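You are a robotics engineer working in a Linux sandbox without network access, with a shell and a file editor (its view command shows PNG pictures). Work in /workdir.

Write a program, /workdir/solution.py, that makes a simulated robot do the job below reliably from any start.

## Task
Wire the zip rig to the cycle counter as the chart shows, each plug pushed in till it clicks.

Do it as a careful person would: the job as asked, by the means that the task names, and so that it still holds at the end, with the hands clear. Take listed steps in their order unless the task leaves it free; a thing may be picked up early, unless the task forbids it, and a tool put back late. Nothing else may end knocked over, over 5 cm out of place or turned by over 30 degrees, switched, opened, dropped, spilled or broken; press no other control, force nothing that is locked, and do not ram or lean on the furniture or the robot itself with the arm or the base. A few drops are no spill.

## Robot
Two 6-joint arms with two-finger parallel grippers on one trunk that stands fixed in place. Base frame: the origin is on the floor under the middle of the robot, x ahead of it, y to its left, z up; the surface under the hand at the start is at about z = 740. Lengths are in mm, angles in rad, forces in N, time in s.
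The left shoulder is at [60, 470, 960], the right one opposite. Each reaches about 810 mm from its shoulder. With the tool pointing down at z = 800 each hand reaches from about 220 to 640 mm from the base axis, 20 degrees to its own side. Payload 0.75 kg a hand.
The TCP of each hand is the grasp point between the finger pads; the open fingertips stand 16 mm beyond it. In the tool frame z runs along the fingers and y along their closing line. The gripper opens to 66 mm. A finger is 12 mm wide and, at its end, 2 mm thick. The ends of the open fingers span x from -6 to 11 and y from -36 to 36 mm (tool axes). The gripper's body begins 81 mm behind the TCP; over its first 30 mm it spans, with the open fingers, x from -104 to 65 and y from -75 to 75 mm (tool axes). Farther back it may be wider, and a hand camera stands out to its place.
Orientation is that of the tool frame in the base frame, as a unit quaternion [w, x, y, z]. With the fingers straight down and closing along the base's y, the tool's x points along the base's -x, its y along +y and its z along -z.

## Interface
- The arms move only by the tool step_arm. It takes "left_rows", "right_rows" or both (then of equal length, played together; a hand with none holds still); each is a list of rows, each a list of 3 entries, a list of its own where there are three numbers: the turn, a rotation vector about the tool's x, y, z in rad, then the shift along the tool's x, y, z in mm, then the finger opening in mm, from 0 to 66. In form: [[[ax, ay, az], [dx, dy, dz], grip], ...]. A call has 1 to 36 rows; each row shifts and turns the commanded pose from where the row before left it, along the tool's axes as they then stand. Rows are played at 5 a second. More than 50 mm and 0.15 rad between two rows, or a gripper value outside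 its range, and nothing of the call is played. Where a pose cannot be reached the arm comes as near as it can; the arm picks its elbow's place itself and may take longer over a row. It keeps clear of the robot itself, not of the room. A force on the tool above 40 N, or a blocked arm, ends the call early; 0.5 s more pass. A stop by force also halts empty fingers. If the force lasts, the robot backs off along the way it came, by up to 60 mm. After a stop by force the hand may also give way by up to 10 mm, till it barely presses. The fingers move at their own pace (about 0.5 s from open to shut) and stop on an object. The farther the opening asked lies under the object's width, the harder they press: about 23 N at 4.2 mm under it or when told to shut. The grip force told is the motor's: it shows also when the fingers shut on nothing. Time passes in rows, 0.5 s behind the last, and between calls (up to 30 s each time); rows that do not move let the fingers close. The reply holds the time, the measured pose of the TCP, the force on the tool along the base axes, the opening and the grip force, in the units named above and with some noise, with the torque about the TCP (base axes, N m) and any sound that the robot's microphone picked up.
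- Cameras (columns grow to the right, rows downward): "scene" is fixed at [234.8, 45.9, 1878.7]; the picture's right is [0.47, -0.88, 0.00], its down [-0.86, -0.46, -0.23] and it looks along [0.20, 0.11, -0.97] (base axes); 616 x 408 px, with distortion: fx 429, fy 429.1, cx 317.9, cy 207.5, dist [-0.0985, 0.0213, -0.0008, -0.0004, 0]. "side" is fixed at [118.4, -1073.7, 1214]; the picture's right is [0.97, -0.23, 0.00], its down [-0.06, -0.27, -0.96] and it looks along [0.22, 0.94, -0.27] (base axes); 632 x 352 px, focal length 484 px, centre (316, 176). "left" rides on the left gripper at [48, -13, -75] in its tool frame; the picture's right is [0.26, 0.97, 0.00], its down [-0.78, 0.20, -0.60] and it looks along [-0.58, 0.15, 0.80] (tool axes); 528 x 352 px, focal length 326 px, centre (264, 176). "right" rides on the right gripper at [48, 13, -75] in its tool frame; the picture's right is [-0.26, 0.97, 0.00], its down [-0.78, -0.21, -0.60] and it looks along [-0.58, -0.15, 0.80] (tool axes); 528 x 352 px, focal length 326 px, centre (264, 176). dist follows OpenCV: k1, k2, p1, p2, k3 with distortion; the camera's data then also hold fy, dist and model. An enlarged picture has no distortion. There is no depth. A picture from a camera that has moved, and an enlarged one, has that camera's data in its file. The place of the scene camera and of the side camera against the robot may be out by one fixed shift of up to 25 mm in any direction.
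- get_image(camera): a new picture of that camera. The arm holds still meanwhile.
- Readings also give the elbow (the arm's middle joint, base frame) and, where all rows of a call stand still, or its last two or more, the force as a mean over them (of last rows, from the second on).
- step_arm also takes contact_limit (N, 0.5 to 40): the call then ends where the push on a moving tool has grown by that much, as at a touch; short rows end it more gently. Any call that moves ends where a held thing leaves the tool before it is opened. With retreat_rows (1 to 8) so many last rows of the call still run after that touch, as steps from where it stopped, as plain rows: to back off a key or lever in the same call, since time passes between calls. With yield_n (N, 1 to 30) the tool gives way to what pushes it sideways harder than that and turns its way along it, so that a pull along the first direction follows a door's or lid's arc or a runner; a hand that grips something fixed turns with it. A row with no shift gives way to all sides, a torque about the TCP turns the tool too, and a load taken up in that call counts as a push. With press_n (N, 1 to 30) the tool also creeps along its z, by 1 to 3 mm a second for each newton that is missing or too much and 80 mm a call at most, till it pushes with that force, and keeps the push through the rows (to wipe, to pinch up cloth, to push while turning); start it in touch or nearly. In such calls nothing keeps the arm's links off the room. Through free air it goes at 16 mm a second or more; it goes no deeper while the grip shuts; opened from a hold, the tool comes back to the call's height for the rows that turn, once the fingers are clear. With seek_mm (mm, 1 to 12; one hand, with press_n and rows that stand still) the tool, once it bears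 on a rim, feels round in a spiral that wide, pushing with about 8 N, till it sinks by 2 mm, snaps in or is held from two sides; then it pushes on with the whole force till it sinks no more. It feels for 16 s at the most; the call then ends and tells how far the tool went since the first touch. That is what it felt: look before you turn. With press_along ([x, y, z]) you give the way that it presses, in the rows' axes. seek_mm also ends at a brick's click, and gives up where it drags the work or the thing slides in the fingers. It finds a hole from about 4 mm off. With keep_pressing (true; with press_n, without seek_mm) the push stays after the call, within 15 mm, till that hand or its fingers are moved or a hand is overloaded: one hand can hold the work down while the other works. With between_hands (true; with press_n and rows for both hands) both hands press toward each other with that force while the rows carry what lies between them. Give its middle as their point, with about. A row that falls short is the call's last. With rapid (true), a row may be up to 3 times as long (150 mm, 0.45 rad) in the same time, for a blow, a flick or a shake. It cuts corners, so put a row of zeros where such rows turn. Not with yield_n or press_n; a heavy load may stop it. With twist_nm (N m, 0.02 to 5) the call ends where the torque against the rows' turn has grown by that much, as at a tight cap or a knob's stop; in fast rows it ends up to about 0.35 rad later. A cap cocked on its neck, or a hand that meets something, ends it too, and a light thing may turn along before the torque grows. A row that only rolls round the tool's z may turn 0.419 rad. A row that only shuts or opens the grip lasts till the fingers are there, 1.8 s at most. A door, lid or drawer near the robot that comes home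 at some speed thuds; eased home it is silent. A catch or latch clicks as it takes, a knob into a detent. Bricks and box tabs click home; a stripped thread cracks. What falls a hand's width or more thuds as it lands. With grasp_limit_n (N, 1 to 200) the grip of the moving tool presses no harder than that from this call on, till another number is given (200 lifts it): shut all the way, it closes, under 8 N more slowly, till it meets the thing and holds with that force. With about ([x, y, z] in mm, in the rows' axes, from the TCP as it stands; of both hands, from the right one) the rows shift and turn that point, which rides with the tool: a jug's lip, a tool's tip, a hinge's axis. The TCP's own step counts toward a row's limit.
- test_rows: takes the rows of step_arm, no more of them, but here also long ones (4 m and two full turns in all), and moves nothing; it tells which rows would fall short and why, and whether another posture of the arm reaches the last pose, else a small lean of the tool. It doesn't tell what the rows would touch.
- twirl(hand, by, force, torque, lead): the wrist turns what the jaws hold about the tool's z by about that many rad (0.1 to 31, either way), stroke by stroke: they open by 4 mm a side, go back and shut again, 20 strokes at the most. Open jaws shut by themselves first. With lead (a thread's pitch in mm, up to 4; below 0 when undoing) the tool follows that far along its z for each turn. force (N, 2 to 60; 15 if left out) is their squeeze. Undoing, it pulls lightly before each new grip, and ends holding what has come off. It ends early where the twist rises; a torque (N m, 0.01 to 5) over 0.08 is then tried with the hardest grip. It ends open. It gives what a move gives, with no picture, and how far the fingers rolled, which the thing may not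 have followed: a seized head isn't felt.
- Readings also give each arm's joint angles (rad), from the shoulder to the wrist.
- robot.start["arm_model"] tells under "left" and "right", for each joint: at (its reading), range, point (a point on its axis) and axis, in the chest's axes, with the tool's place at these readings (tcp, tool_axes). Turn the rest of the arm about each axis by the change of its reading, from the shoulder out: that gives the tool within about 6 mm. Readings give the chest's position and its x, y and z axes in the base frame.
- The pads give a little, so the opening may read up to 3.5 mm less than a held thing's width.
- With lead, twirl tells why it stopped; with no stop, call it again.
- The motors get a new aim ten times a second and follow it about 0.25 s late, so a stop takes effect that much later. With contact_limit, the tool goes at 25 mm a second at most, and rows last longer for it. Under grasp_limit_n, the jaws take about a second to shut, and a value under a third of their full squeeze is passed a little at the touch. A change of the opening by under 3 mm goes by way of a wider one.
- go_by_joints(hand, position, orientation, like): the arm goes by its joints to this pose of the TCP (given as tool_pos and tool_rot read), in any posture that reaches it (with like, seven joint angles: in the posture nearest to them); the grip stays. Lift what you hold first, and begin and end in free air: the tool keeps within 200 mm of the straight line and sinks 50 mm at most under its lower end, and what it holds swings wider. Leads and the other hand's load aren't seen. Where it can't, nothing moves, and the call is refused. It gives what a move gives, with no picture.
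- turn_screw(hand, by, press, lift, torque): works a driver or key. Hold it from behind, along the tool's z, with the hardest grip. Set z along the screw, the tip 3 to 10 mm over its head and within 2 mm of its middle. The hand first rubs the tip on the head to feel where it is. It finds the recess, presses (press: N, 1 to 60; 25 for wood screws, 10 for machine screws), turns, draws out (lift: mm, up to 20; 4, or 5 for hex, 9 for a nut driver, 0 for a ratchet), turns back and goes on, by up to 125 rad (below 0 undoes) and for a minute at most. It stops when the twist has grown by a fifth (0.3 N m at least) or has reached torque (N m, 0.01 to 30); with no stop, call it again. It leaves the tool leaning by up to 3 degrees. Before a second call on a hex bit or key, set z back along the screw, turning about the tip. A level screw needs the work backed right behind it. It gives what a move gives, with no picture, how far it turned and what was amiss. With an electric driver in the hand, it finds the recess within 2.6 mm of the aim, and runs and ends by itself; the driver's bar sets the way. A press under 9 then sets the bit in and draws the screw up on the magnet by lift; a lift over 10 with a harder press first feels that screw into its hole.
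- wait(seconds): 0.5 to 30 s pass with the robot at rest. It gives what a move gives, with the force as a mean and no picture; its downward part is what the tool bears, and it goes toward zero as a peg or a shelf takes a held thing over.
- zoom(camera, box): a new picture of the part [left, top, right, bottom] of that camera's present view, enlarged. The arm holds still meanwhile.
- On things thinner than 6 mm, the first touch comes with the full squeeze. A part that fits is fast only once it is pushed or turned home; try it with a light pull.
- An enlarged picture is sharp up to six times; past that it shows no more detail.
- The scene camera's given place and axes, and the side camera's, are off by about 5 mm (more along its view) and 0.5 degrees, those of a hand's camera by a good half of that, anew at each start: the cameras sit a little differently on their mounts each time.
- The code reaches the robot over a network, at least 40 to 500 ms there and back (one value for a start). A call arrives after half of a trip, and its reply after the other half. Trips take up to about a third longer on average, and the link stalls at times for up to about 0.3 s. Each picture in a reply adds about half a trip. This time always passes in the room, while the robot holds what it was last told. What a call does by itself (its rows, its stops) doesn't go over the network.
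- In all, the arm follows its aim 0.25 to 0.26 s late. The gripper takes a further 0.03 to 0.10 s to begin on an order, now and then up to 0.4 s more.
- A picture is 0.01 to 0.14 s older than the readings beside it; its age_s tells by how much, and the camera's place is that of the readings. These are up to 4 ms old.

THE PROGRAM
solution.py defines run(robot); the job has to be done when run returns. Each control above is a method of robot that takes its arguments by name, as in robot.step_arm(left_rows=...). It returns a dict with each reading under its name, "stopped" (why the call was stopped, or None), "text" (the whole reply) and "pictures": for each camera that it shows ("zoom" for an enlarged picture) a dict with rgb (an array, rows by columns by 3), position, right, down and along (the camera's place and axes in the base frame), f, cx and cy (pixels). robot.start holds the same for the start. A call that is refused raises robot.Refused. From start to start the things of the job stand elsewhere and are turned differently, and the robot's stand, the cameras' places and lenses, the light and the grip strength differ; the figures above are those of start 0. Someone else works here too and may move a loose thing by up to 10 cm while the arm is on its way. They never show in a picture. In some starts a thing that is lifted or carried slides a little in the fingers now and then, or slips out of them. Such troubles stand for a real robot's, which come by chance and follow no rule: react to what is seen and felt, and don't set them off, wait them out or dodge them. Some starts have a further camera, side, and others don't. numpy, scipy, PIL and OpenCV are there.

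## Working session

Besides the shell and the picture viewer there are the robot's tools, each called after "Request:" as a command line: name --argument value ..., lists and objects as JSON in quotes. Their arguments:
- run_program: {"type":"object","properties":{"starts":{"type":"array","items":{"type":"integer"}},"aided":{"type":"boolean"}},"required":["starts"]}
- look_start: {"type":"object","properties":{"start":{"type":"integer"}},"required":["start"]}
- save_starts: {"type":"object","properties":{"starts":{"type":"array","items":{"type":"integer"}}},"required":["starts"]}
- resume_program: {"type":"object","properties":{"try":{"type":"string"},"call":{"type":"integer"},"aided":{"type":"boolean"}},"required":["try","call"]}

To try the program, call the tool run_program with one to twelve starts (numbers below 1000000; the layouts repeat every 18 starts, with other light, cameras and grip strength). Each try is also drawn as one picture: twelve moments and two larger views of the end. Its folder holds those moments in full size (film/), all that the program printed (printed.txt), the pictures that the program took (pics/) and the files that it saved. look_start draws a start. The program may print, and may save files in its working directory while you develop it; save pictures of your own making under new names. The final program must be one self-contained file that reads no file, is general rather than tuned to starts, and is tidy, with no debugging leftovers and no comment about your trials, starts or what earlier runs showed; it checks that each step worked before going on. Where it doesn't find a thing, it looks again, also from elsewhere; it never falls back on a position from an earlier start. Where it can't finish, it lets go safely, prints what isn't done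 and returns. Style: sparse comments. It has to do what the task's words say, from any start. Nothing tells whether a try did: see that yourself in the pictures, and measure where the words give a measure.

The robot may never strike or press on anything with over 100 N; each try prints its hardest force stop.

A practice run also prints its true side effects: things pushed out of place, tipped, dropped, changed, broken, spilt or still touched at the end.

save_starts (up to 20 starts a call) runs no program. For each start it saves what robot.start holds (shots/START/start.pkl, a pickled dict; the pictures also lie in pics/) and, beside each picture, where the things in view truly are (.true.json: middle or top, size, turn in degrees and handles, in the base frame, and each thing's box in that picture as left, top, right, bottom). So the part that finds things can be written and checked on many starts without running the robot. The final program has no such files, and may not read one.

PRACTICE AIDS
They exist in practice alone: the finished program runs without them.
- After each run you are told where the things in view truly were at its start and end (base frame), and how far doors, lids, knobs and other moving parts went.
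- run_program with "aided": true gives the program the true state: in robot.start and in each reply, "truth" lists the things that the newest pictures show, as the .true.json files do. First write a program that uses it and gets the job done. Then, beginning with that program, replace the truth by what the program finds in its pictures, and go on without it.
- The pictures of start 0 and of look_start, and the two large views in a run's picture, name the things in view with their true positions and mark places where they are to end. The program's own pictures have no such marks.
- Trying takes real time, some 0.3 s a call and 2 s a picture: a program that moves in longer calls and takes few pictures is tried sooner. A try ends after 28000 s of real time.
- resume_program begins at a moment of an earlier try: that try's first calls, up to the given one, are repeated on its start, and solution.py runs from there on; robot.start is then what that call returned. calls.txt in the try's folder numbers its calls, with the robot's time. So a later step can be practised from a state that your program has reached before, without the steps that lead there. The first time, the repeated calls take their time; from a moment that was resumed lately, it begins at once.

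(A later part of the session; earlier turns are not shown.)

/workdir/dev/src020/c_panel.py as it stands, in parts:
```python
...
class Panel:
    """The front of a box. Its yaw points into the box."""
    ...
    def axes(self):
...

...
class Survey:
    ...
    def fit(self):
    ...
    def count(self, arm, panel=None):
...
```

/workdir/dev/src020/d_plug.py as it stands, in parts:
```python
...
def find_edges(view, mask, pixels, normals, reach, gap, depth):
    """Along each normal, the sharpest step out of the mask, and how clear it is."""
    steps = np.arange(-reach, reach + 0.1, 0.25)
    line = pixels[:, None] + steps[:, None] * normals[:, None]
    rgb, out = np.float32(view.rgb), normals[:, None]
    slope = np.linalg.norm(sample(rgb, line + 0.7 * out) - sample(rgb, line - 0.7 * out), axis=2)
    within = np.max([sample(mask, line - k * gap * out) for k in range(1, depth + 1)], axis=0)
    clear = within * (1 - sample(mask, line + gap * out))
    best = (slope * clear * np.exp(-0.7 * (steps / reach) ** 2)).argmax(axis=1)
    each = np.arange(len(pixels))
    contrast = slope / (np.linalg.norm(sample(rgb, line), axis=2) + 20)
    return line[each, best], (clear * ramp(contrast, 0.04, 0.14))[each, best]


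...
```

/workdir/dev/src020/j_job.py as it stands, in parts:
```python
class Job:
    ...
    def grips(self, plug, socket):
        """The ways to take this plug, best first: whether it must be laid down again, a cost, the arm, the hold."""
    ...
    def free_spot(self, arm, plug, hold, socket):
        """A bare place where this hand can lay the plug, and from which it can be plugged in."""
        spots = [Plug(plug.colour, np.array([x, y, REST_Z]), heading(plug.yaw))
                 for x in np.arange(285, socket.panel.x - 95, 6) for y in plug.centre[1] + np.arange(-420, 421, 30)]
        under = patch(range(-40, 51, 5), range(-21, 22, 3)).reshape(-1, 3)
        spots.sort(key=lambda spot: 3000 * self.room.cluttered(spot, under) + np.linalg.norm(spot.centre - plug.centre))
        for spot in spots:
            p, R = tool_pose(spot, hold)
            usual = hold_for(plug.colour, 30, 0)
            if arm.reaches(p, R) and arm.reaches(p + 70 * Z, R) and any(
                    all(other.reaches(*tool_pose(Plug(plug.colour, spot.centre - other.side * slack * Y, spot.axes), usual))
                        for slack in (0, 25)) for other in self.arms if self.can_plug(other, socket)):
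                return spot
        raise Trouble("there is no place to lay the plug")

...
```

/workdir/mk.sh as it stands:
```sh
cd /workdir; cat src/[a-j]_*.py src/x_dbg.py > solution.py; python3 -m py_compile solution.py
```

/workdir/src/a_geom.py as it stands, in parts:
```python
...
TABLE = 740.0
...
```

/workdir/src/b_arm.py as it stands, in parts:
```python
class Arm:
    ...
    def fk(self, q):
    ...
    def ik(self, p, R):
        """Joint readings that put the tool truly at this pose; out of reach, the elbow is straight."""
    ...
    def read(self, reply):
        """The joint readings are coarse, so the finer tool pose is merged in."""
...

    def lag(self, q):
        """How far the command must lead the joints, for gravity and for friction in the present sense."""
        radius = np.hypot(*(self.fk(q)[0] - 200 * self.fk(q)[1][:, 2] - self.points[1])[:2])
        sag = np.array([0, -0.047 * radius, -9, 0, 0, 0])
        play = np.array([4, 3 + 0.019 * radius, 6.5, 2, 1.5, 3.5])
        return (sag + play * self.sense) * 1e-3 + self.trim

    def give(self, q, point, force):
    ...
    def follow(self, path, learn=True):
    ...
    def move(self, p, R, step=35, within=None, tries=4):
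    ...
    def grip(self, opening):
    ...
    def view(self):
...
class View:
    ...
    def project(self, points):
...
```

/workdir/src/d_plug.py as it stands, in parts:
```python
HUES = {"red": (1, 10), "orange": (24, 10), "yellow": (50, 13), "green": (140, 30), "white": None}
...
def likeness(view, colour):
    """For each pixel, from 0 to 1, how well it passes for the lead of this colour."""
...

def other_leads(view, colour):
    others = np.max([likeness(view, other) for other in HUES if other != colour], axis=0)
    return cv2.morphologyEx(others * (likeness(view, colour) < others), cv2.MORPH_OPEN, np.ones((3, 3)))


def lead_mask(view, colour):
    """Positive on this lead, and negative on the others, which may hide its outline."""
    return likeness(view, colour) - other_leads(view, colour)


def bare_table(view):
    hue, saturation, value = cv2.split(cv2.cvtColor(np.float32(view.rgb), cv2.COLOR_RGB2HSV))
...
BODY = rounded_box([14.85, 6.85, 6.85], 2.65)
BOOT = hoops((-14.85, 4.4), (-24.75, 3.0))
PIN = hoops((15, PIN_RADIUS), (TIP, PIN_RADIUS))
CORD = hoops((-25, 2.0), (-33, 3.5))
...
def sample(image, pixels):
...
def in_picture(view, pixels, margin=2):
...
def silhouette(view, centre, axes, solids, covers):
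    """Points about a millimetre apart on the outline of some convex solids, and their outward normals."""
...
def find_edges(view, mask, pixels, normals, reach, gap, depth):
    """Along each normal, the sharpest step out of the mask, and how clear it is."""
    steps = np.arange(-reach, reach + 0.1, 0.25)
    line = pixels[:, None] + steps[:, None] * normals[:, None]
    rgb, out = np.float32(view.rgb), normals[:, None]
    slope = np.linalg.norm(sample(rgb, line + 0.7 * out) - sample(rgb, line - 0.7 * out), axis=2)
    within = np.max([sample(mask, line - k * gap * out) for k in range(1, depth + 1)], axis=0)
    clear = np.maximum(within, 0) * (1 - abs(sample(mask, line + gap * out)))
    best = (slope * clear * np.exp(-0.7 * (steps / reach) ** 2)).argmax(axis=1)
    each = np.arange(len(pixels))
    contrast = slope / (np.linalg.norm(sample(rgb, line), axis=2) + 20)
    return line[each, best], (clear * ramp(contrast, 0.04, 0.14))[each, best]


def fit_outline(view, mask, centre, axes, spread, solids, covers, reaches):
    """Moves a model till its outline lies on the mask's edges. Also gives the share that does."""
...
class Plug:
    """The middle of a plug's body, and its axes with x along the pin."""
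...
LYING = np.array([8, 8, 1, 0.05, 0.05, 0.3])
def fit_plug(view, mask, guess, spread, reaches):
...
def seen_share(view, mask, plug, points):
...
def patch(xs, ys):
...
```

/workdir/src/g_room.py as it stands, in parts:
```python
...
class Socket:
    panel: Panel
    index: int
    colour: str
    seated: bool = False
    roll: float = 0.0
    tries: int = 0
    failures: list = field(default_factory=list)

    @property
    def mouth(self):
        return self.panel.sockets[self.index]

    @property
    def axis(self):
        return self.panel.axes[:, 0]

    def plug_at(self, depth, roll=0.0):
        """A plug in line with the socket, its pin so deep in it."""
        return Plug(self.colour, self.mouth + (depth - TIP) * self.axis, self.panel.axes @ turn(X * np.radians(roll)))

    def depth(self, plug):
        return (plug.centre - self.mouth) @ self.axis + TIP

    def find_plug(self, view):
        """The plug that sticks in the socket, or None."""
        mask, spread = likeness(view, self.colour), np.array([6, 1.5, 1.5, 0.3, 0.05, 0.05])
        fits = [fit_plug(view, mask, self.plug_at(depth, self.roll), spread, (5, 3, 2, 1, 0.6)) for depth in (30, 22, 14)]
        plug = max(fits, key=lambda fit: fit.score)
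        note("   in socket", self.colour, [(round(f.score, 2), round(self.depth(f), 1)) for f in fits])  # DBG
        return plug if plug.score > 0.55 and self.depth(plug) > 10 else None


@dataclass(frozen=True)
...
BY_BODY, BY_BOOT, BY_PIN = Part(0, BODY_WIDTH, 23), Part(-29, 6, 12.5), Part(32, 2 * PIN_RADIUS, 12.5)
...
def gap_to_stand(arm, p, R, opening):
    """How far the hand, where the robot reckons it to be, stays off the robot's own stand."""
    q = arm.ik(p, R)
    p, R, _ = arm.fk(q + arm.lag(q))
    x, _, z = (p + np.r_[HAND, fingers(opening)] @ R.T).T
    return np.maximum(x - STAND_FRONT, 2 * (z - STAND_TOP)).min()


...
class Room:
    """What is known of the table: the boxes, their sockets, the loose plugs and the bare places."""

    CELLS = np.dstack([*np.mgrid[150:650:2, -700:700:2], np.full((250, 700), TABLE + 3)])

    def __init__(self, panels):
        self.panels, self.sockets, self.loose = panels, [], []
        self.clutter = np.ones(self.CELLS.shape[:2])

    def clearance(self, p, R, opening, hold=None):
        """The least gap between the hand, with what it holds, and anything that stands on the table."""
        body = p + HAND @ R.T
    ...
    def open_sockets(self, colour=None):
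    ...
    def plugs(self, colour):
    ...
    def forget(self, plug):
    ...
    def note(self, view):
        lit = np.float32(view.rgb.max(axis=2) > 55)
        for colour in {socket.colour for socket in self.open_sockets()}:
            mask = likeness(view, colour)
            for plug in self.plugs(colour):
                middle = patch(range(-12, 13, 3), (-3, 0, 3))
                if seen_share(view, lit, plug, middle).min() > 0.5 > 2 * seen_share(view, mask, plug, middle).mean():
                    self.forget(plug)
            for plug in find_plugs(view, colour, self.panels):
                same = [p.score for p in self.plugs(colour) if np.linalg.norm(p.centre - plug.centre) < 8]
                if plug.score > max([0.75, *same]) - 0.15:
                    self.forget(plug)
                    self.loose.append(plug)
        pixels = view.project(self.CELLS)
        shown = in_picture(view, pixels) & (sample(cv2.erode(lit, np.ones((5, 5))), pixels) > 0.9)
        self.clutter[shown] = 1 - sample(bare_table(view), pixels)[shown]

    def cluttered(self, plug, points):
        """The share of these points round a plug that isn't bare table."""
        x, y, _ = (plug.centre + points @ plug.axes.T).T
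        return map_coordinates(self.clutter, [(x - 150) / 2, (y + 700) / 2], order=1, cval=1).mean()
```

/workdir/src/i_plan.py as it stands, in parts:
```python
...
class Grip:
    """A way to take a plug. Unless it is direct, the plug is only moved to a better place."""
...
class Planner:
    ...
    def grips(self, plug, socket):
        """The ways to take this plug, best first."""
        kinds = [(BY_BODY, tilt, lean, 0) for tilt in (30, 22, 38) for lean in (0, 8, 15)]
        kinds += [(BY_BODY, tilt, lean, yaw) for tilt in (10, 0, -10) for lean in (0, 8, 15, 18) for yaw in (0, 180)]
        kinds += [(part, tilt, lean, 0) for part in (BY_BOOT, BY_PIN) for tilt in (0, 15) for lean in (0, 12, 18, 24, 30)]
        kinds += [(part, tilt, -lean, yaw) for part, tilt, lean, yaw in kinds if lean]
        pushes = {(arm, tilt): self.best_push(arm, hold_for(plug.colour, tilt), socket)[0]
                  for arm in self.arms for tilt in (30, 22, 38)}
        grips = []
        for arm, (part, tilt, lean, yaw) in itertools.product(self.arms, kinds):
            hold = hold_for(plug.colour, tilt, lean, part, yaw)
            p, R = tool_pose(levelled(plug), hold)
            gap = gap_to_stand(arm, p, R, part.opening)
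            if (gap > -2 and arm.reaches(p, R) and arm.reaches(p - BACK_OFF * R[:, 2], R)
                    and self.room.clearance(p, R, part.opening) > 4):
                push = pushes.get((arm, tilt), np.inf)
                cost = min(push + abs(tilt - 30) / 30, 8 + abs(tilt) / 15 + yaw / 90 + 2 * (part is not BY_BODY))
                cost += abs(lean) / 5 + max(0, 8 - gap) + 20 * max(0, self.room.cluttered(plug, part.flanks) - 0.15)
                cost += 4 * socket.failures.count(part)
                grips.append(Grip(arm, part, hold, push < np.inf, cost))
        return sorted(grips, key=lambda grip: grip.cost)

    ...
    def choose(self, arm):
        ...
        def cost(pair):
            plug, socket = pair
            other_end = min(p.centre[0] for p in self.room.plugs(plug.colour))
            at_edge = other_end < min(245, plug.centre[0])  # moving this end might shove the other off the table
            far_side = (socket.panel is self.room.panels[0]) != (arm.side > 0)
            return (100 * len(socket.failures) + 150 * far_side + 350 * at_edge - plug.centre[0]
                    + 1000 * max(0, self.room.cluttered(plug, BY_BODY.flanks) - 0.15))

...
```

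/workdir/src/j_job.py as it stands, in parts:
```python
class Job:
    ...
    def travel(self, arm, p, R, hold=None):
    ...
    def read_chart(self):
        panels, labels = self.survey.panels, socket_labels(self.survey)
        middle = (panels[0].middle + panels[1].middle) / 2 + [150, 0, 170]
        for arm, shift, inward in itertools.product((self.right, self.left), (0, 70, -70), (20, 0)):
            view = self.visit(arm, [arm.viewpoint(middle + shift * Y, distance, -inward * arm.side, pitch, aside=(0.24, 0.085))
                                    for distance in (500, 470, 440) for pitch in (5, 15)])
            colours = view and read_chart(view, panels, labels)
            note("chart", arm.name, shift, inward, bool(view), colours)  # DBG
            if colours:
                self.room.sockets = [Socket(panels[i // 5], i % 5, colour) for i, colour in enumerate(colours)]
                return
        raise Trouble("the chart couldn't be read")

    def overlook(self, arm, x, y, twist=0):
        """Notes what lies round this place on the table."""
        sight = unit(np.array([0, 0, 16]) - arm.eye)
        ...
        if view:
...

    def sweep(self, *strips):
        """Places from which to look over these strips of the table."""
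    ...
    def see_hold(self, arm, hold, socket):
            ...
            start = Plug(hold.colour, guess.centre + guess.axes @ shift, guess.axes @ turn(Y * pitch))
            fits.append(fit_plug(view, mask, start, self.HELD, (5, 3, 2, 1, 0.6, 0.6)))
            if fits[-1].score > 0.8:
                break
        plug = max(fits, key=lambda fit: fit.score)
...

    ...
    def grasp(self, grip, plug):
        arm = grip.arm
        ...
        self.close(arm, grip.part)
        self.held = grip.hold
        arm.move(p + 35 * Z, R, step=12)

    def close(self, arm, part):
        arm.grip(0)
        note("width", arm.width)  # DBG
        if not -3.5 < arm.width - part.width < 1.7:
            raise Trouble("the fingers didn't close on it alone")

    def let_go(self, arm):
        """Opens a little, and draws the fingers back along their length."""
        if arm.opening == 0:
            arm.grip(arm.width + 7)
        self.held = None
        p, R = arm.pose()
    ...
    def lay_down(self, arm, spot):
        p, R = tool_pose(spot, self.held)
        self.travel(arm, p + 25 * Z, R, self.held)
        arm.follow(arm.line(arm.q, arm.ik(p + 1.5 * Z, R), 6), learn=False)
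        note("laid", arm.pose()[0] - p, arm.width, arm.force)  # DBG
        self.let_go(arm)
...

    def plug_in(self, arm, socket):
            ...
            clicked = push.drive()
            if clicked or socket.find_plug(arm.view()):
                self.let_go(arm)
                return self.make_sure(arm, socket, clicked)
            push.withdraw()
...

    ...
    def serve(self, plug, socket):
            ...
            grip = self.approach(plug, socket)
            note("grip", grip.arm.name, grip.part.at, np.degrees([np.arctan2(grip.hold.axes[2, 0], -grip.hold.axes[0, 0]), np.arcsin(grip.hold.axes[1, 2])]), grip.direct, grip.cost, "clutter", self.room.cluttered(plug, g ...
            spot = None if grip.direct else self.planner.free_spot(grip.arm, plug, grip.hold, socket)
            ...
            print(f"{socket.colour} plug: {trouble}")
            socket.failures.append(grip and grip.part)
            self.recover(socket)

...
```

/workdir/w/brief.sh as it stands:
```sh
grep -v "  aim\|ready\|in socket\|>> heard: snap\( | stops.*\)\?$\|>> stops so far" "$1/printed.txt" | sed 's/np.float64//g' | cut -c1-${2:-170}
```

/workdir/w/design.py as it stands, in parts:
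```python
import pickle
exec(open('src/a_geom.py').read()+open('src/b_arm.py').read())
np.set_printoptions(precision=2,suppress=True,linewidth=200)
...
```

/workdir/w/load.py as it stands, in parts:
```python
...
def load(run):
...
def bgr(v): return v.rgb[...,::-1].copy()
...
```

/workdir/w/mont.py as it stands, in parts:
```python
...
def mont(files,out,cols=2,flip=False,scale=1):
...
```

```bash
cd /workdir && cat > w/h2.py <<'E'
exec(open('/workdir/w/load.py').read())
HELD=np.array([5,1,5,0.03,0.2,0.03])
ims=[]
for r,n in (('024_start10',176),('024_start13',320),('024_start16',395)):
    D,A,V=load(r)
    v=[v for v in V if v.d['n']==n][0]
    g=Plug(**v.d['loc']['guess']);m=lead_mask(v,g.colour)
    t=[x for x in v.d['truth'] if x[0]==g.colour];print(g.centre,t)
    for reaches in ((2,),(2,1.5,1,.6,.6)):
        f=fit_plug(v,m,g,HELD,reaches);print(f.score,g.axes.T@(f.centre-g.centre))
        im=bgr(v);e,c,mi=fit_outline.last
        pts,_=silhouette(v,f.centre,f.axes,[BODY,BOOT],[PIN,CORD])
        for p in v.project(f.centre+pts@f.axes.T): cv2.circle(im,tuple(int(x) for x in p),1,(255,255,255),-1)
        for p,k in zip(e,c): cv2.circle(im,tuple(int(x) for x in p),2,(0,255,255) if k>.4 else (255,0,255),-1)
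        ims.append(cv2.rotate(im,cv2.ROTATE_180))
    ims.append(cv2.rotate(cv2.cvtColor(np.uint8(127+127*m),cv2.COLOR_GRAY2BGR),cv2.ROTATE_180))
mont(ims,'w/m.png',3)
E
python3 w/h2.py
```

```text
[452.65 -26.66 781.36] [('red', array([352., 522., 747.]), 89.0, 90), ('red', array([462., -27., 780.]), 0.0, 90)]
0.3484848484848485 [ 9.33 -1.23 -7.31]
0.39705882352941174 [ 4.6  -0.94 -4.14]
[ 451.86 -126.45  779.86] [('red', array([516., 275., 780.]), 1.0, 90), ('red', array([ 458., -128.,  780.]), -1.0, 92)]
0.6716417910447762 [-2.4  -0.95 -0.01]
0.6764705882352942 [-1.62 -1.22 -0.63]
[453.29 -32.99 777.84] [('white', array([517., 190., 780.]), 0.0, 90), ('white', array([465., -34., 776.]), 1.0, 89)]
0.65625 [ 3.68 -1.45 -2.8 ]
0.6666666666666666 [ 2.89 -1.23 -2.33]
```

View /workdir/w/m.png

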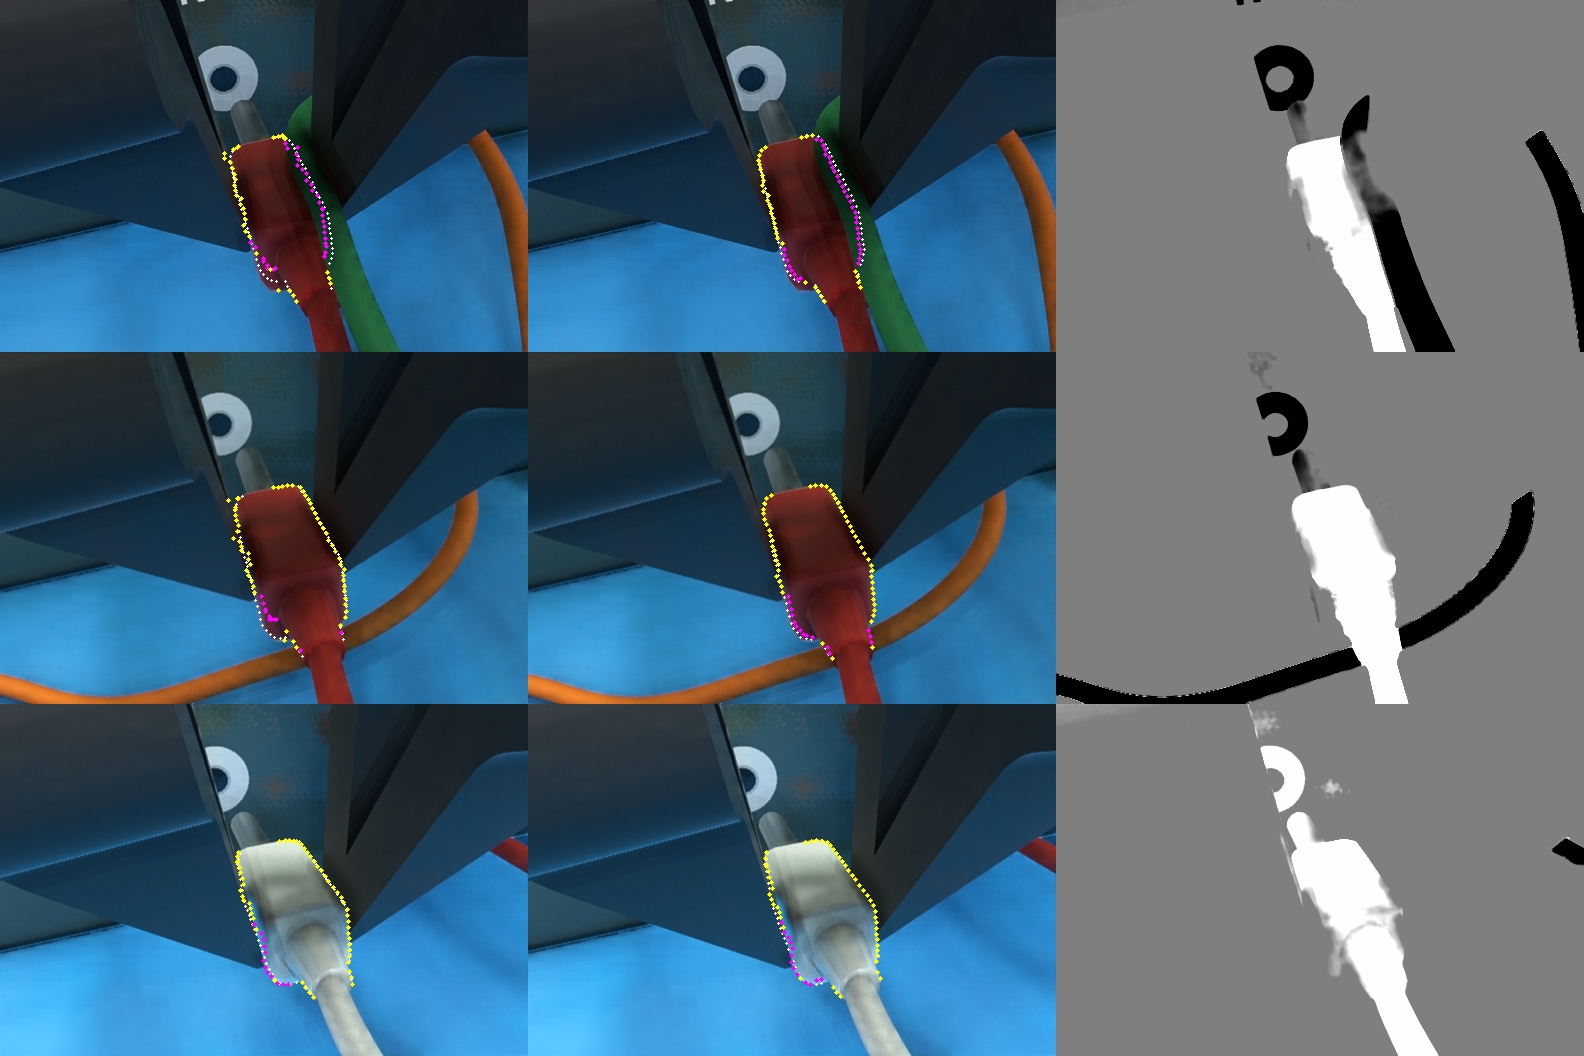

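```bash
cd /workdir && python3 - <<'E'
def sub(p,a,b,n=1):
    s=open(p).read();assert s.count(a)>=1,(p,a);open(p,'w').write(s.replace(a,b))
g='src/g_room.py'
sub(g,'''    @property
    def flanks(self):
        """Where the fingers come down on the table."""
        ys = np.arange(self.width / 2 + 5, self.opening / 2 + 3)
        return patch(self.at + np.arange(-9, 10, 2), np.r_[ys, -ys])
''','''    def flanks(self, gap):
        """The table under the open fingers, but for this gap next to the plug."""
        ys = np.arange(self.width / 2 + gap, self.opening / 2 + 3)
        return patch(self.at + np.arange(-9, 10, 2), np.r_[ys, -ys])
''')
sub(g,'''        self.clutter = np.ones(self.CELLS.shape[:2])
''','''        self.clutter = np.ones(self.CELLS.shape[:2])
        self.others = {colour: np.zeros_like(self.clutter) for colour in HUES}
''')
sub(g,'''        pixels = view.project(self.CELLS)
        shown = in_picture(view, pixels) & (sample(cv2.erode(lit, np.ones((5, 5))), pixels) > 0.9)
        self.clutter[shown] = 1 - sample(bare_table(view), pixels)[shown]

    def cluttered(self, plug, points):
        """The share of these points round a plug that isn't bare table."""
        x, y, _ = (plug.centre + points @ plug.axes.T).T
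        return map_coordinates(self.clutter, [(x - 150) / 2, (y + 700) / 2], order=1, cval=1).mean()
''','''        pixels = view.project(self.CELLS)
        shown = in_picture(view, pixels) & (sample(cv2.erode(lit, np.ones((5, 5))), pixels) > 0.9)
        self.clutter[shown] = 1 - sample(bare_table(view), pixels)[shown]
        for colour, layer in self.others.items():
            layer[shown] = sample(other_leads(view, colour), pixels)[shown]

    @staticmethod
    def share(layer, plug, points):
        """How much of a layer of the map lies at these points round a plug."""
        x, y, _ = (plug.centre + points @ plug.axes.T).T
        return map_coordinates(layer, [(x - 150) / 2, (y + 700) / 2], order=1, mode="nearest").mean()

    def crowding(self, plug, part):
        """From 0 to about 1: how much lies where the fingers would land on it or take it along."""
        return max(0, self.share(self.clutter, plug, part.flanks(5)) - 0.15,
                   3 * self.share(self.others[plug.colour], plug, part.flanks(0)) - 0.1)
''')
sub(g,'''        fits = [fit_plug(view, mask, self.plug_at(depth, self.roll), spread, (5, 3, 2, 1, 0.6)) for depth in (30, 22, 14)]
        plug = max(fits, key=lambda fit: fit.score)
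        note("   in socket", self.colour, [(round(f.score, 2), round(self.depth(f), 1)) for f in fits])  # DBG
        return plug if plug.score > 0.55 and self.depth(plug) > 10 else None
''','''        fits = [fit_plug(view, mask, self.plug_at(depth, self.roll), spread, (5, 3, 2, 1, 0.6)) for depth in (30, 22, 14)]
        note("   in socket", self.colour, [(round(f.score, 2), round(self.depth(f), 1), round(np.linalg.norm(np.cross(f.centre - self.mouth, self.axis)), 1), round(np.degrees(np.arccos(f.axes[:, 0] @ self.axis)), 1)) for f in fits])  # DBG
        fits = [fit for fit in fits if fit.score > 0.55 and self.depth(fit) > 10 and fit.axes[:, 0] @ self.axis > 0.99
                and np.linalg.norm(np.cross(fit.centre - self.mouth, self.axis)) < 4.5]
        return max(fits, key=lambda fit: fit.score, default=None)
''')
i='src/i_plan.py'
sub(i,'''20 * max(0, self.room.cluttered(plug, part.flanks) - 0.15)''','''25 * self.room.crowding(plug, part)''')
sub(i,'''3000 * self.room.cluttered(spot, under) + np.linalg.norm(spot.centre - plug.centre)
                   + sum(''','''3000 * self.room.share(self.room.clutter, spot, under)
                   + np.linalg.norm(spot.centre - plug.centre)
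                   + sum(''')
sub(i,'''1000 * max(0, self.room.cluttered(plug, BY_BODY.flanks) - 0.15))''','''1500 * self.room.crowding(plug, BY_BODY))''')
sub('src/j_job.py','self.room.cluttered(plug, grip.part.flanks))  # DBG','self.room.crowding(plug, grip.part))  # DBG')
E
cat > w/h3.py <<'E'
exec(open('/workdir/w/load.py').read())
for r in sys.argv[1:]:
    D,A,V=load(r);R=Room([Panel(*p) for p in D['panels']])
    for v in V:
        if v.tag=='overlook': R.note(v)
        if v.tag=='grasp':
            p=Plug(**v.d['loc']['plug']);s=fit_plug(v,lead_mask(v,p.colour),p,LYING*[1,1,2,2,2,1],(8,6,4,2,1,.6));s0=fit_plug(v,likeness(v,p.colour),p,LYING*[1,1,2,2,2,1],(8,6,4,2,1,.6))
            o=other_leads(v,p.colour)
            print(r,v.d['n'],p.colour,'crowd',np.round([R.crowding(p,k) for k in (BY_BODY,BY_BOOT,BY_PIN)],2),'pre',np.round([seen_share(v,o,s,k.flanks(0)-[0,0,4]).mean() for k in (BY_BODY,BY_BOOT,BY_PIN)],2),'%.2f %.2f'%(s0.score,s.score),s.centre-s0.centre)
        if v.tag in('make_sure','plug_in') :
            s=Socket(min(R.panels,key=lambda p:abs(p.y-v.d['loc']['mouth'][1])),0,'red',roll=v.d['loc']['roll']);s.index=int(np.argmin(np.linalg.norm(s.panel.sockets-v.d['loc']['mouth'],axis=1)));s.colour=D['sockets'][R.panels.index(s.panel)*5+s.index][0]
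            note=lambda *a: print('      ',v.d['n'],str(a[2]).replace('np.float64',''),end=' ')
            print(bool(s.find_plug(v)))
E
python3 w/h3.py 024_start10 024_start16
```

```text
024_start10 127 orange crowd [0 0 0] pre [0.   0.   0.03] 0.94 0.94 [0.02 0.05 0.09]
       159 [((0.99), (28.7), (1.0), (1.1)), ((0.99), (28.6), (1.2), (1.1)), ((0.97), (28.4), (1.3), (1.5))] True
024_start10 168 red crowd [0.17 0.31 0.03] pre [0.12 0.   0.21] 0.84 0.72 [-0.07 -1.11 -0.7 ]
       198 [((0.61), (23.7), (0.6), (0.8)), ((0.58), (21.4), (0.7), (4.3)), ((0.63), (18.9), (0.7), (5.3))] True
       201 [((0.0), (30.0), (0.0), (0.0)), ((0.0), (22.0), (0.0), (0.0)), ((0.0), (14.0), (0.0), (0.0))] False
024_start10 215 red crowd [0.18 0.   0.11] pre [0. 0. 0.] 0.97 0.97 [-0.  0.  0.]
024_start10 244 white crowd [0 0 0] pre [0. 0. 0.] 0.78 0.78 [0. 0. 0.]
       272 [((0.95), (28.8), (0.7), (1.0)), ((0.97), (28.5), (0.9), (1.2)), ((0.98), (28.6), (0.9), (1.3))] True
024_start10 281 orange crowd [0 0 0] pre [0.   0.   0.02] 1.00 1.00 [-0.  0. -0.]
       311 [((0.97), (30.2), (0.4), (1.5)), ((0.88), (29.7), (1.8), (1.7)), ((0.99), (29.3), (1.4), (2.8))] True
024_start10 320 red crowd [0 0 0] pre [0.   0.   0.03] 1.00 1.00 [-0.  0. -0.]
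       348 [((0.91), (29.6), (0.7), (1.5)), ((0.94), (29.0), (0.2), (2.3)), ((0.96), (28.7), (0.5), (3.5))] True
024_start10 357 white crowd [0 0 0] pre [0. 0. 0.] 1.00 1.00 [0. 0. 0.]
       385 [((1.0), (29.5), (0.2), (1.1)), ((1.0), (29.3), (0.3), (1.3)), ((1.0), (29.2), (0.4), (1.4))] True
024_start10 394 green crowd [0 0 0] pre [0.   0.   0.05] 0.94 0.94 [-0.  0. -0.]
       422 [((0.89), (30.5), (0.4), (1.8)), ((0.92), (30.0), (0.7), (1.2)), ((0.73), (27.7), (0.6), (1.9))] True
024_start10 433 green crowd [0.   0.   0.14] pre [0.   0.   0.02] 1.00 1.00 [0. 0. 0.]
024_start10 452 green crowd [0 0 0] pre [0.   0.   0.03] 0.91 0.88 [0.02 0.02 0.02]
       481 [((0.98), (28.1), (1.5), (0.5)), ((0.83), (27.3), (2.6), (2.6)), ((0.97), (27.4), (1.9), (0.8))] True
024_start10 490 red crowd [0 0 0] pre [0.   0.   0.04] 0.86 0.86 [ 0.05 -0.1  -0.17]
       520 [((0.87), (29.2), (0.5), (0.4)), ((0.96), (29.0), (0.7), (0.8)), ((0.96), (28.8), (0.9), (1.0))] True
024_start10 529 yellow crowd [0 0 0] pre [0.01 0.   0.07] 0.99 0.98 [-0.02 -0.12 -0.13]
       559 [((1.0), (30.4), (0.2), (1.1)), ((1.0), (30.4), (0.3), (1.1)), ((0.85), (30.1), (0.7), (2.4))] True
024_start10 571 yellow crowd [0 0 0] pre [0.   0.   0.07] 1.00 1.00 [ 0.02 -0.05  0.11]
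024_start10 588 yellow crowd [0 0 0] pre [0.   0.   0.04] 1.00 1.00 [0. 0. 0.]
       618 [((0.99), (29.6), (0.6), (1.2)), ((0.9), (29.0), (1.0), (1.1)), ((0.97), (28.1), (1.7), (4.0))] True
024_start16 119 green crowd [0.   0.   0.09] pre [0.   0.   0.03] 1.00 1.00 [ 0.02 -0.1   0.02]
       149 [((0.99), (30.6), (1.6), (2.0)), ((0.99), (30.4), (1.3), (2.0)), ((1.0), (30.2), (1.0), (2.3))] True
024_start16 158 orange crowd [0.   0.   0.12] pre [0.   0.   0.04] 1.00 1.00 [ 0.02 -0.14  0.07]
       188 [((1.0), (30.0), (0.3), (2.0)), ((1.0), (29.8), (0.3), (2.0)), ((0.99), (29.0), (1.0), (3.2))] True
024_start16 197 white crowd [0 0 0] pre [0. 0. 0.] 1.00 1.00 [0. 0. 0.]
       227 [((0.84), (28.5), (2.2), (2.7)), ((0.85), (28.3), (2.4), (2.6)), ((0.85), (28.1), (2.6), (2.8))] True
024_start16 238 orange crowd [0.   0.   0.03] pre [0.02 0.   0.07] 1.00 0.96 [0.63 2.   1.81]
       266 [((0.99), (27.2), (1.0), (0.9)), ((0.94), (27.1), (1.3), (0.8)), ((0.97), (26.9), (1.2), (1.2))] True
024_start16 275 green crowd [0. 0. 0.] pre [0.   0.   0.01] 1.00 1.00 [ 0.01 -0.    0.02]
       306 [((0.98), (26.7), (1.2), (1.2)), ((0.99), (26.6), (1.3), (1.4)), ((0.96), (26.2), (1.5), (1.7))] True
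024_start16 315 red crowd [0 0 0] pre [0.   0.   0.03] 0.69 0.70 [0.03 0.15 0.3 ]
024_start16 332 red crowd [0 0 0] pre [0.   0.   0.04] 0.92 0.94 [0.03 0.05 0.08]
       360 [((0.88), (27.7), (2.1), (3.2)), ((0.85), (27.7), (2.2), (3.7)), ((0.9), (27.5), (0.9), (0.8))] True
024_start16 370 yellow crowd [0.  0.  0.3] pre [0.   0.   0.09] 0.99 1.00 [0.13 0.2  0.16]
024_start16 388 white crowd [0 0 0] pre [0. 0. 0.] 0.82 0.82 [0. 0. 0.]
       415 [((0.76), (27.1), (3.0), (3.9)), ((0.73), (26.8), (3.2), (3.6)), ((0.76), (26.7), (3.3), (3.6))] True
024_start16 427 red crowd [0 0 0] pre [0.   0.   0.06] 1.00 1.00 [ 0.03  0.11 -0.17]
       460 [((0.97), (29.2), (1.2), (2.5)), ((0.98), (29.2), (1.1), (2.4)), ((0.86), (28.7), (0.3), (3.2))] True
024_start16 473 yellow crowd [0.15 0.   0.  ] pre [0.   0.   0.17] 0.45 0.65 [-0.59  0.24 -0.44]
024_start16 486 yellow crowd [0.17 0.   0.  ] pre [0.  0.  0.2] 1.00 1.00 [-0.07 -0.04 -0.07]
024_start16 507 yellow crowd [0 0 0] pre [0.   0.   0.06] 0.86 0.92 [ 0.32 -0.7   0.65]
       540 [((0.99), (28.4), (0.6), (1.8)), ((0.89), (27.1), (1.8), (2.1)), ((0.99), (27.8), (0.2), (2.4))] True
024_start16 552 yellow crowd [0 0 0] pre [0.   0.   0.06] 0.90 0.90 [ 0.02 -0.09 -0.06]
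       578 [((0.91), (29.4), (1.4), (0.8)), ((1.0), (29.2), (1.1), (1.1)), ((0.85), (29.4), (1.0), (2.1))] True
```

```bash
cd /workdir && python3 - <<'E'
def sub(p,a,b,n=1):
    s=open(p).read();assert s.count(a)>=1,(p,a);open(p,'w').write(s.replace(a,b))
d='src/d_plug.py'
sub(d,'''def lead_mask(view, colour):
    """Positive on this lead, and negative on the others, which may hide its outline."""
    return likeness(view, colour) - other_leads(view, colour)


''','')
sub(d,'''np.maximum(within, 0) * (1 - abs(sample(mask, line + gap * out)))''','''within * (1 - sample(mask, line + gap * out))''')
sub(d,'''def other_leads(view, colour):
    others = np.max([likeness(view, other) for other in HUES if other != colour], axis=0)
    return cv2.morphologyEx(others * (likeness(view, colour) < others), cv2.MORPH_OPEN, np.ones((3, 3)))
''','''def other_leads(masks, colour):
    others = np.max([mask for other, mask in masks.items() if other != colour], axis=0)
    return cv2.morphologyEx(others * (masks[colour] < others), cv2.MORPH_OPEN, np.ones((3, 3)))
''')
g='src/g_room.py'
sub(g,'''        lit = np.float32(view.rgb.max(axis=2) > 55)
        for colour in {socket.colour for socket in self.open_sockets()}:
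            mask = likeness(view, colour)
            for plug in self.plugs(colour):
                middle = patch(range(-12, 13, 3), (-3, 0, 3))
                if seen_share(view, lit, plug, middle).min() > 0.5 > 2 * seen_share(view, mask, plug, middle).mean():
                    self.forget(plug)
''','''        lit, masks = np.float32(view.rgb.max(axis=2) > 55), {colour: likeness(view, colour) for colour in HUES}
        middle = patch(range(-12, 13, 3), (-3, 0, 3))
        for colour in {socket.colour for socket in self.open_sockets()}:
            for plug in self.plugs(colour):
                if (seen_share(view, lit, plug, middle).min() > 0.5
                        and seen_share(view, masks[colour], plug, middle).mean() < 0.25):
                    self.forget(plug)
''')
sub(g,'sample(other_leads(view, colour), pixels)','sample(other_leads(masks, colour), pixels)')
sub(g,'part.flanks(0)) - 0.1)','part.flanks(2.5 * (part is BY_PIN))) - 0.1)')
sub(g,'''    q = arm.ik(p, R)
    p, R, _ = arm.fk(q + arm.lag(q))
    x, _, z''','''    q = arm.ik(p, R)
    p, R, _ = arm.fk(q + arm.sag(q))
    x, _, z''')
sub(g,'''    def find_plug(self, view):''','''    def find_plug(self, view, least=0.55):''')
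sub(g,'fit.score > 0.55 and self.depth','fit.score > least and self.depth')
b='src/b_arm.py'
sub(b,'''    def lag(self, q):
        """How far the command must lead the joints, for gravity and for friction in the present sense."""
        radius = np.hypot(*(self.fk(q)[0] - 200 * self.fk(q)[1][:, 2] - self.points[1])[:2])
        sag = np.array([0, -0.047 * radius, -9, 0, 0, 0])
        play = np.array([4, 3 + 0.019 * radius, 6.5, 2, 1.5, 3.5])
        return (sag + play * self.sense) * 1e-3 + self.trim
''','''    def sag(self, q, sense=0):
        """How far the command must lead the joints, for gravity and for friction in this sense."""
        p, R, _ = self.fk(q)
        radius = np.hypot(*(p - 200 * R[:, 2] - self.points[1])[:2])
        play = np.array([4, 3 + 0.019 * radius, 6.5, 2, 1.5, 3.5])
        return (np.array([0, -0.047 * radius, -9, 0, 0, 0]) + play * sense) * 1e-3

    def lag(self, q):
        return self.sag(q, self.sense) + self.trim
''')
i='src/i_plan.py'
sub(i,'25 * self.room.crowding(plug, part)','50 * self.room.crowding(plug, part)')
sub(i,'''                cost += 4 * socket.failures.count(part)
                grips.append(Grip(arm, part, hold, push < np.inf, cost))''','''                cost += sum(3 * (old.part is part) + 3 * np.allclose(old.hold.axes, hold.axes) for old in socket.failures if old)
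                grips.append(Grip(arm, part, hold, push < np.inf, cost))''')
j='src/j_job.py'
sub(j,'socket.failures.append(grip and grip.part)','socket.failures.append(grip)')
sub(j,'aside=(0.24, 0.085)','aside=(0.24, 0.13)')
sub(j,'''            fits.append(fit_plug(view, mask, start, self.HELD, (5, 3, 2, 1, 0.6, 0.6)))
            if fits[-1].score > 0.8:''','''            fits.append(fit_plug(view, mask, start, self.HELD, (5, 3, 2, 1, 0.6, 0.6)))
            fits[-1].score -= (np.linalg.norm(fits[-1].centre - guess.centre) / 35) ** 2
            if fits[-1].score > 0.8:''')
sub(j,'if clicked or socket.find_plug(arm.view()):','if clicked or socket.find_plug(arm.view(), least=0.75):')
sub(j,'''        self.held = grip.hold
        arm.move(p + 35 * Z, R, step=12)
''','''        self.held = grip.hold
        self.lift(arm, p, R)

    def lift(self, arm, p, R):
        """Draws the plug out from under whatever is over it, and up."""
        def room_above(back):
            return min(8, *(self.room.clearance(p - back * X + rise * Z, R, arm.width, self.held) for rise in range(20, 80, 8)))

        back = max((0, 25, 50, 75), key=room_above)
        if back:
            note("back", back)  # DBG
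            arm.move(p - back * X + 4 * Z, R, step=12)
        arm.move(p - back * X + 35 * Z, R, step=12)
''')
sub(j,'''        self.travel(arm, p + 25 * Z, R, self.held)
        arm.follow(''','''        self.travel(arm, p + 25 * Z, R, self.held)
        arm.move(p + 15 * Z, R, step=10, within=2, tries=3)
        arm.follow(''')
E
sh mk.sh; cat w/h3.py | sed 's/o=other_leads(v,p.colour)/o=other_leads({c:likeness(v,c) for c in HUES},p.colour)/; s/lead_mask/likeness/' > w/h4.py; python3 w/h4.py 024_start10 024_start16 024_start1| grep crowd | cut -c1-60 | grep -v "\[0 0 0\]\|\[0. 0. 0.\]"
```

```text
024_start10 168 red crowd [0.17 0.31 0.05] pre [0.14 0.   0.
024_start16 370 yellow crowd [0.  0.  0.3] pre [0.   0.   0.
024_start16 473 yellow crowd [0.15 0.   0.  ] pre [0.   0.  
024_start16 486 yellow crowd [0.17 0.   0.  ] pre [0.  0.  0
024_start1 463 yellow crowd [0.15 0.39 0.03] pre [0.   0.   
```

```bash
cd /workdir && python3 - <<'E'
exec(open('/workdir/w/load.py').read())
ims=[]
for r in ('024_start1','024_start16','024_start10','024_start13'):
    D,A,V=load(r);c=D['clutter'];print(r,[int(150+2*i) for i in range(40) if np.median(c[i,200:600])<.5][:1])
E
grep -n "^\[4[5-9].\] \(==\|grip\|pre\|gap\)" runs/024_start1/printed.txt runs/024_start16/printed.txt
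```

```text
024_start1 [178]
024_start16 [180]
024_start10 [176]
024_start13 [184]
runs/024_start1/printed.txt:239:[451] == 1 yellow [191.9 295.7 746.6] 93 [515.9 233.6 780. ]
runs/024_start1/printed.txt:240:[461] grip left 32 [ 0. 18.] False 15.33 clutter 0.18
runs/024_start1/printed.txt:241:[463] pre 0.91 [189.  335.9 747.9] [0.6 0.4 1.3] -1.0
runs/024_start1/printed.txt:242:[465] gap 2.44
runs/024_start1/printed.txt:247:[473] == 1 yellow [285.  335.5 747. ] 68 [515.9 233.6 780. ]
runs/024_start1/printed.txt:248:[480] grip left 0 [22.  0.] True 1.27 clutter 0.0
runs/024_start1/printed.txt:249:[481] pre 1.0 [281.3 337.4 746.7] [-0.   0.4 -0.1] 0.2
runs/024_start1/printed.txt:250:[483] gap 9.92
runs/024_start16/printed.txt:228:[461] == 0 yellow [ 193.3 -197.7  746.7] -97 [524.2  15.4 780. ]
runs/024_start16/printed.txt:229:[471] grip right 32 [  0. -30.] False 17.39 clutter 0.09
runs/024_start16/printed.txt:230:[473] pre 0.45 [ 196.2 -195.3  747.7] [1.9 1.2 0.9] -12.13
runs/024_start16/printed.txt:232:[478] == 0 yellow [ 193.7 -196.8  746.8] -96 [524.2  15.4 780. ]
runs/024_start16/printed.txt:233:[484] grip right -29 [  0. -30.] False 20.0 clutter 0.0
runs/024_start16/printed.txt:234:[486] pre 1.0 [ 196.5 -193.5  747.9] [2.4 2.6 1.1] -0.98
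runs/024_start16/printed.txt:235:[488] gap 8.68
runs/024_start16/printed.txt:240:[496] == 1 yellow [257.8 440.1 746.7] 88 [521.2 280.8 780. ]
```

```bash
cd /workdir && python3 - <<'E'
def sub(p,a,b,n=1):
    s=open(p).read();assert s.count(a)>=1,(p,a);open(p,'w').write(s.replace(a,b))
g='src/g_room.py'
sub(g,'np.mgrid[150:650:2, -700:700:2], np.full((250, 700), TABLE + 3)','np.mgrid[190:650:2, -700:700:2], np.full((230, 700), TABLE + 3)')
sub(g,'''        x, y, _ = (plug.centre + points @ plug.axes.T).T
        return map_coordinates(layer, [(x - 150) / 2, (y + 700) / 2], order=1, mode="nearest").mean()''','''        cells = (plug.centre + points @ plug.axes.T - self.CELLS[0, 0]).reshape(-1, 3)[:, :2] / 2
        return map_coordinates(layer, cells.T, order=1, mode="nearest").mean()''')
sub(g,'''    @staticmethod
    def share(layer''','''    def share(self, layer''')
E
sh mk.sh;python3 w/h4.py 024_start10 024_start16 024_start1| grep crowd | cut -c1-60 | grep -v "\[0 0 0\]\|\[0. 0. 0.\]"; python3 w/t4.py 2>&1 | tail -5
```

```text
024_start10 168 red crowd [0.17 0.31 0.05] pre [0.14 0.   0.
024_start16 370 yellow crowd [0.35 0.   0.79] pre [0.   0.  
024_start16 473 yellow crowd [0.35 0.   0.55] pre [0.   0.  
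024_start16 486 yellow crowd [0.35 0.   1.01] pre [0.  0.  0
024_start1 463 yellow crowd [0.33 1.25 0.01] pre [0.   0.   
(350, 200) 0 0.19 [('l', 0, [30, 0], 'D', 0.8), ('l', 0, [22, 0], 'D', 1.1), ('l', 0, [30, 8], 'D', 2.4), ('l', 0, [30, -8], 'D', 2.4)] 
[[1, 1, 1, 1, 1, 1], [1, 1, 1, 1, 1, 1]] [339.74 318.45 959.94]
[[1, 1, 1, 1, 1, 0], [0, 0, 0, 0, 0, 0]] [340.9   21.87 960.8 ]
[1, 1, 1, 1, 1, 1]
[0, 0, 1, 1, 1, 1]
```

```bash
cd /workdir && python3 - <<'E'
def sub(p,a,b,n=1):
    s=open(p).read();assert s.count(a)>=1,(p,a);open(p,'w').write(s.replace(a,b))
g='src/g_room.py'
sub(g,'''        return map_coordinates(layer, cells.T, order=1, mode="nearest").mean()''','''        return map_coordinates(layer, cells.T, order=1).mean()''')
sub(g,'''        """From 0 to about 1: how much lies where the fingers would land on it or take it along."""
        return max(0, self.share(self.clutter, plug, part.flanks(5)) - 0.15,
                   3 * self.share(self.others[plug.colour], plug, part.flanks(2.5 * (part is BY_PIN))) - 0.1)''','''        """How much of other leads lies where the fingers would land on it or take it along."""
        return max(0, self.share(self.others[plug.colour], plug, part.flanks) - 0.03)''')
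sub(g,'''    def flanks(self, gap):
        """The table under the open fingers, but for this gap next to the plug."""
        ys = np.arange(self.width / 2 + gap, self.opening / 2 + 3)''','''    @property
    def flanks(self):
        """The table beside it that the closing fingers sweep."""
        ys = np.arange(max(self.width / 2, 5.5), self.opening / 2 + 3)''')
i='src/i_plan.py'
sub(i,'50 * self.room.crowding','150 * self.room.crowding')
sub(i,'1500 * self.room.crowding','4500 * self.room.crowding')
E
sh mk.sh;python3 w/h4.py 024_start10 024_start16 024_start1 024_start13| grep crowd | cut -c1-60 | grep -v "\[0 0 0\]\|\[0. 0. 0.\]"
```

```text
Traceback (most recent call last):
  File "/workdir/w/h4.py", line 9, in <module>
    print(r,v.d['n'],p.colour,'crowd',np.round([R.crowding(p,k) for k in (BY_BODY,BY_BOOT,BY_PIN)],2),'pre',np.round([seen_share(v,o,s,k.flanks(0)-[0,0,4]).mean() for k in (BY_BODY,BY_BOOT,BY_PIN)],2),'%.2f %.2f'%(s0.score,s.score),s.centre-s0.centre)
                                                                                                                                       ~~~~~~~~^^^
TypeError: 'numpy.ndarray' object is not callable
```

```bash
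cd /workdir && sed -i 's/k.flanks(0)/k.flanks/' w/h4.py; python3 w/h4.py 024_start10 024_start16 024_start1 024_start13| grep crowd | cut -c1-60 | grep -v "\[0 0 0\]\|\[0. 0. 0.\]"
```

```text
024_start10 168 red crowd [0.06 0.14 0.02] pre [0.14 0.   0.
024_start1 463 yellow crowd [0.05 0.   0.  ] pre [0.   0.   
```

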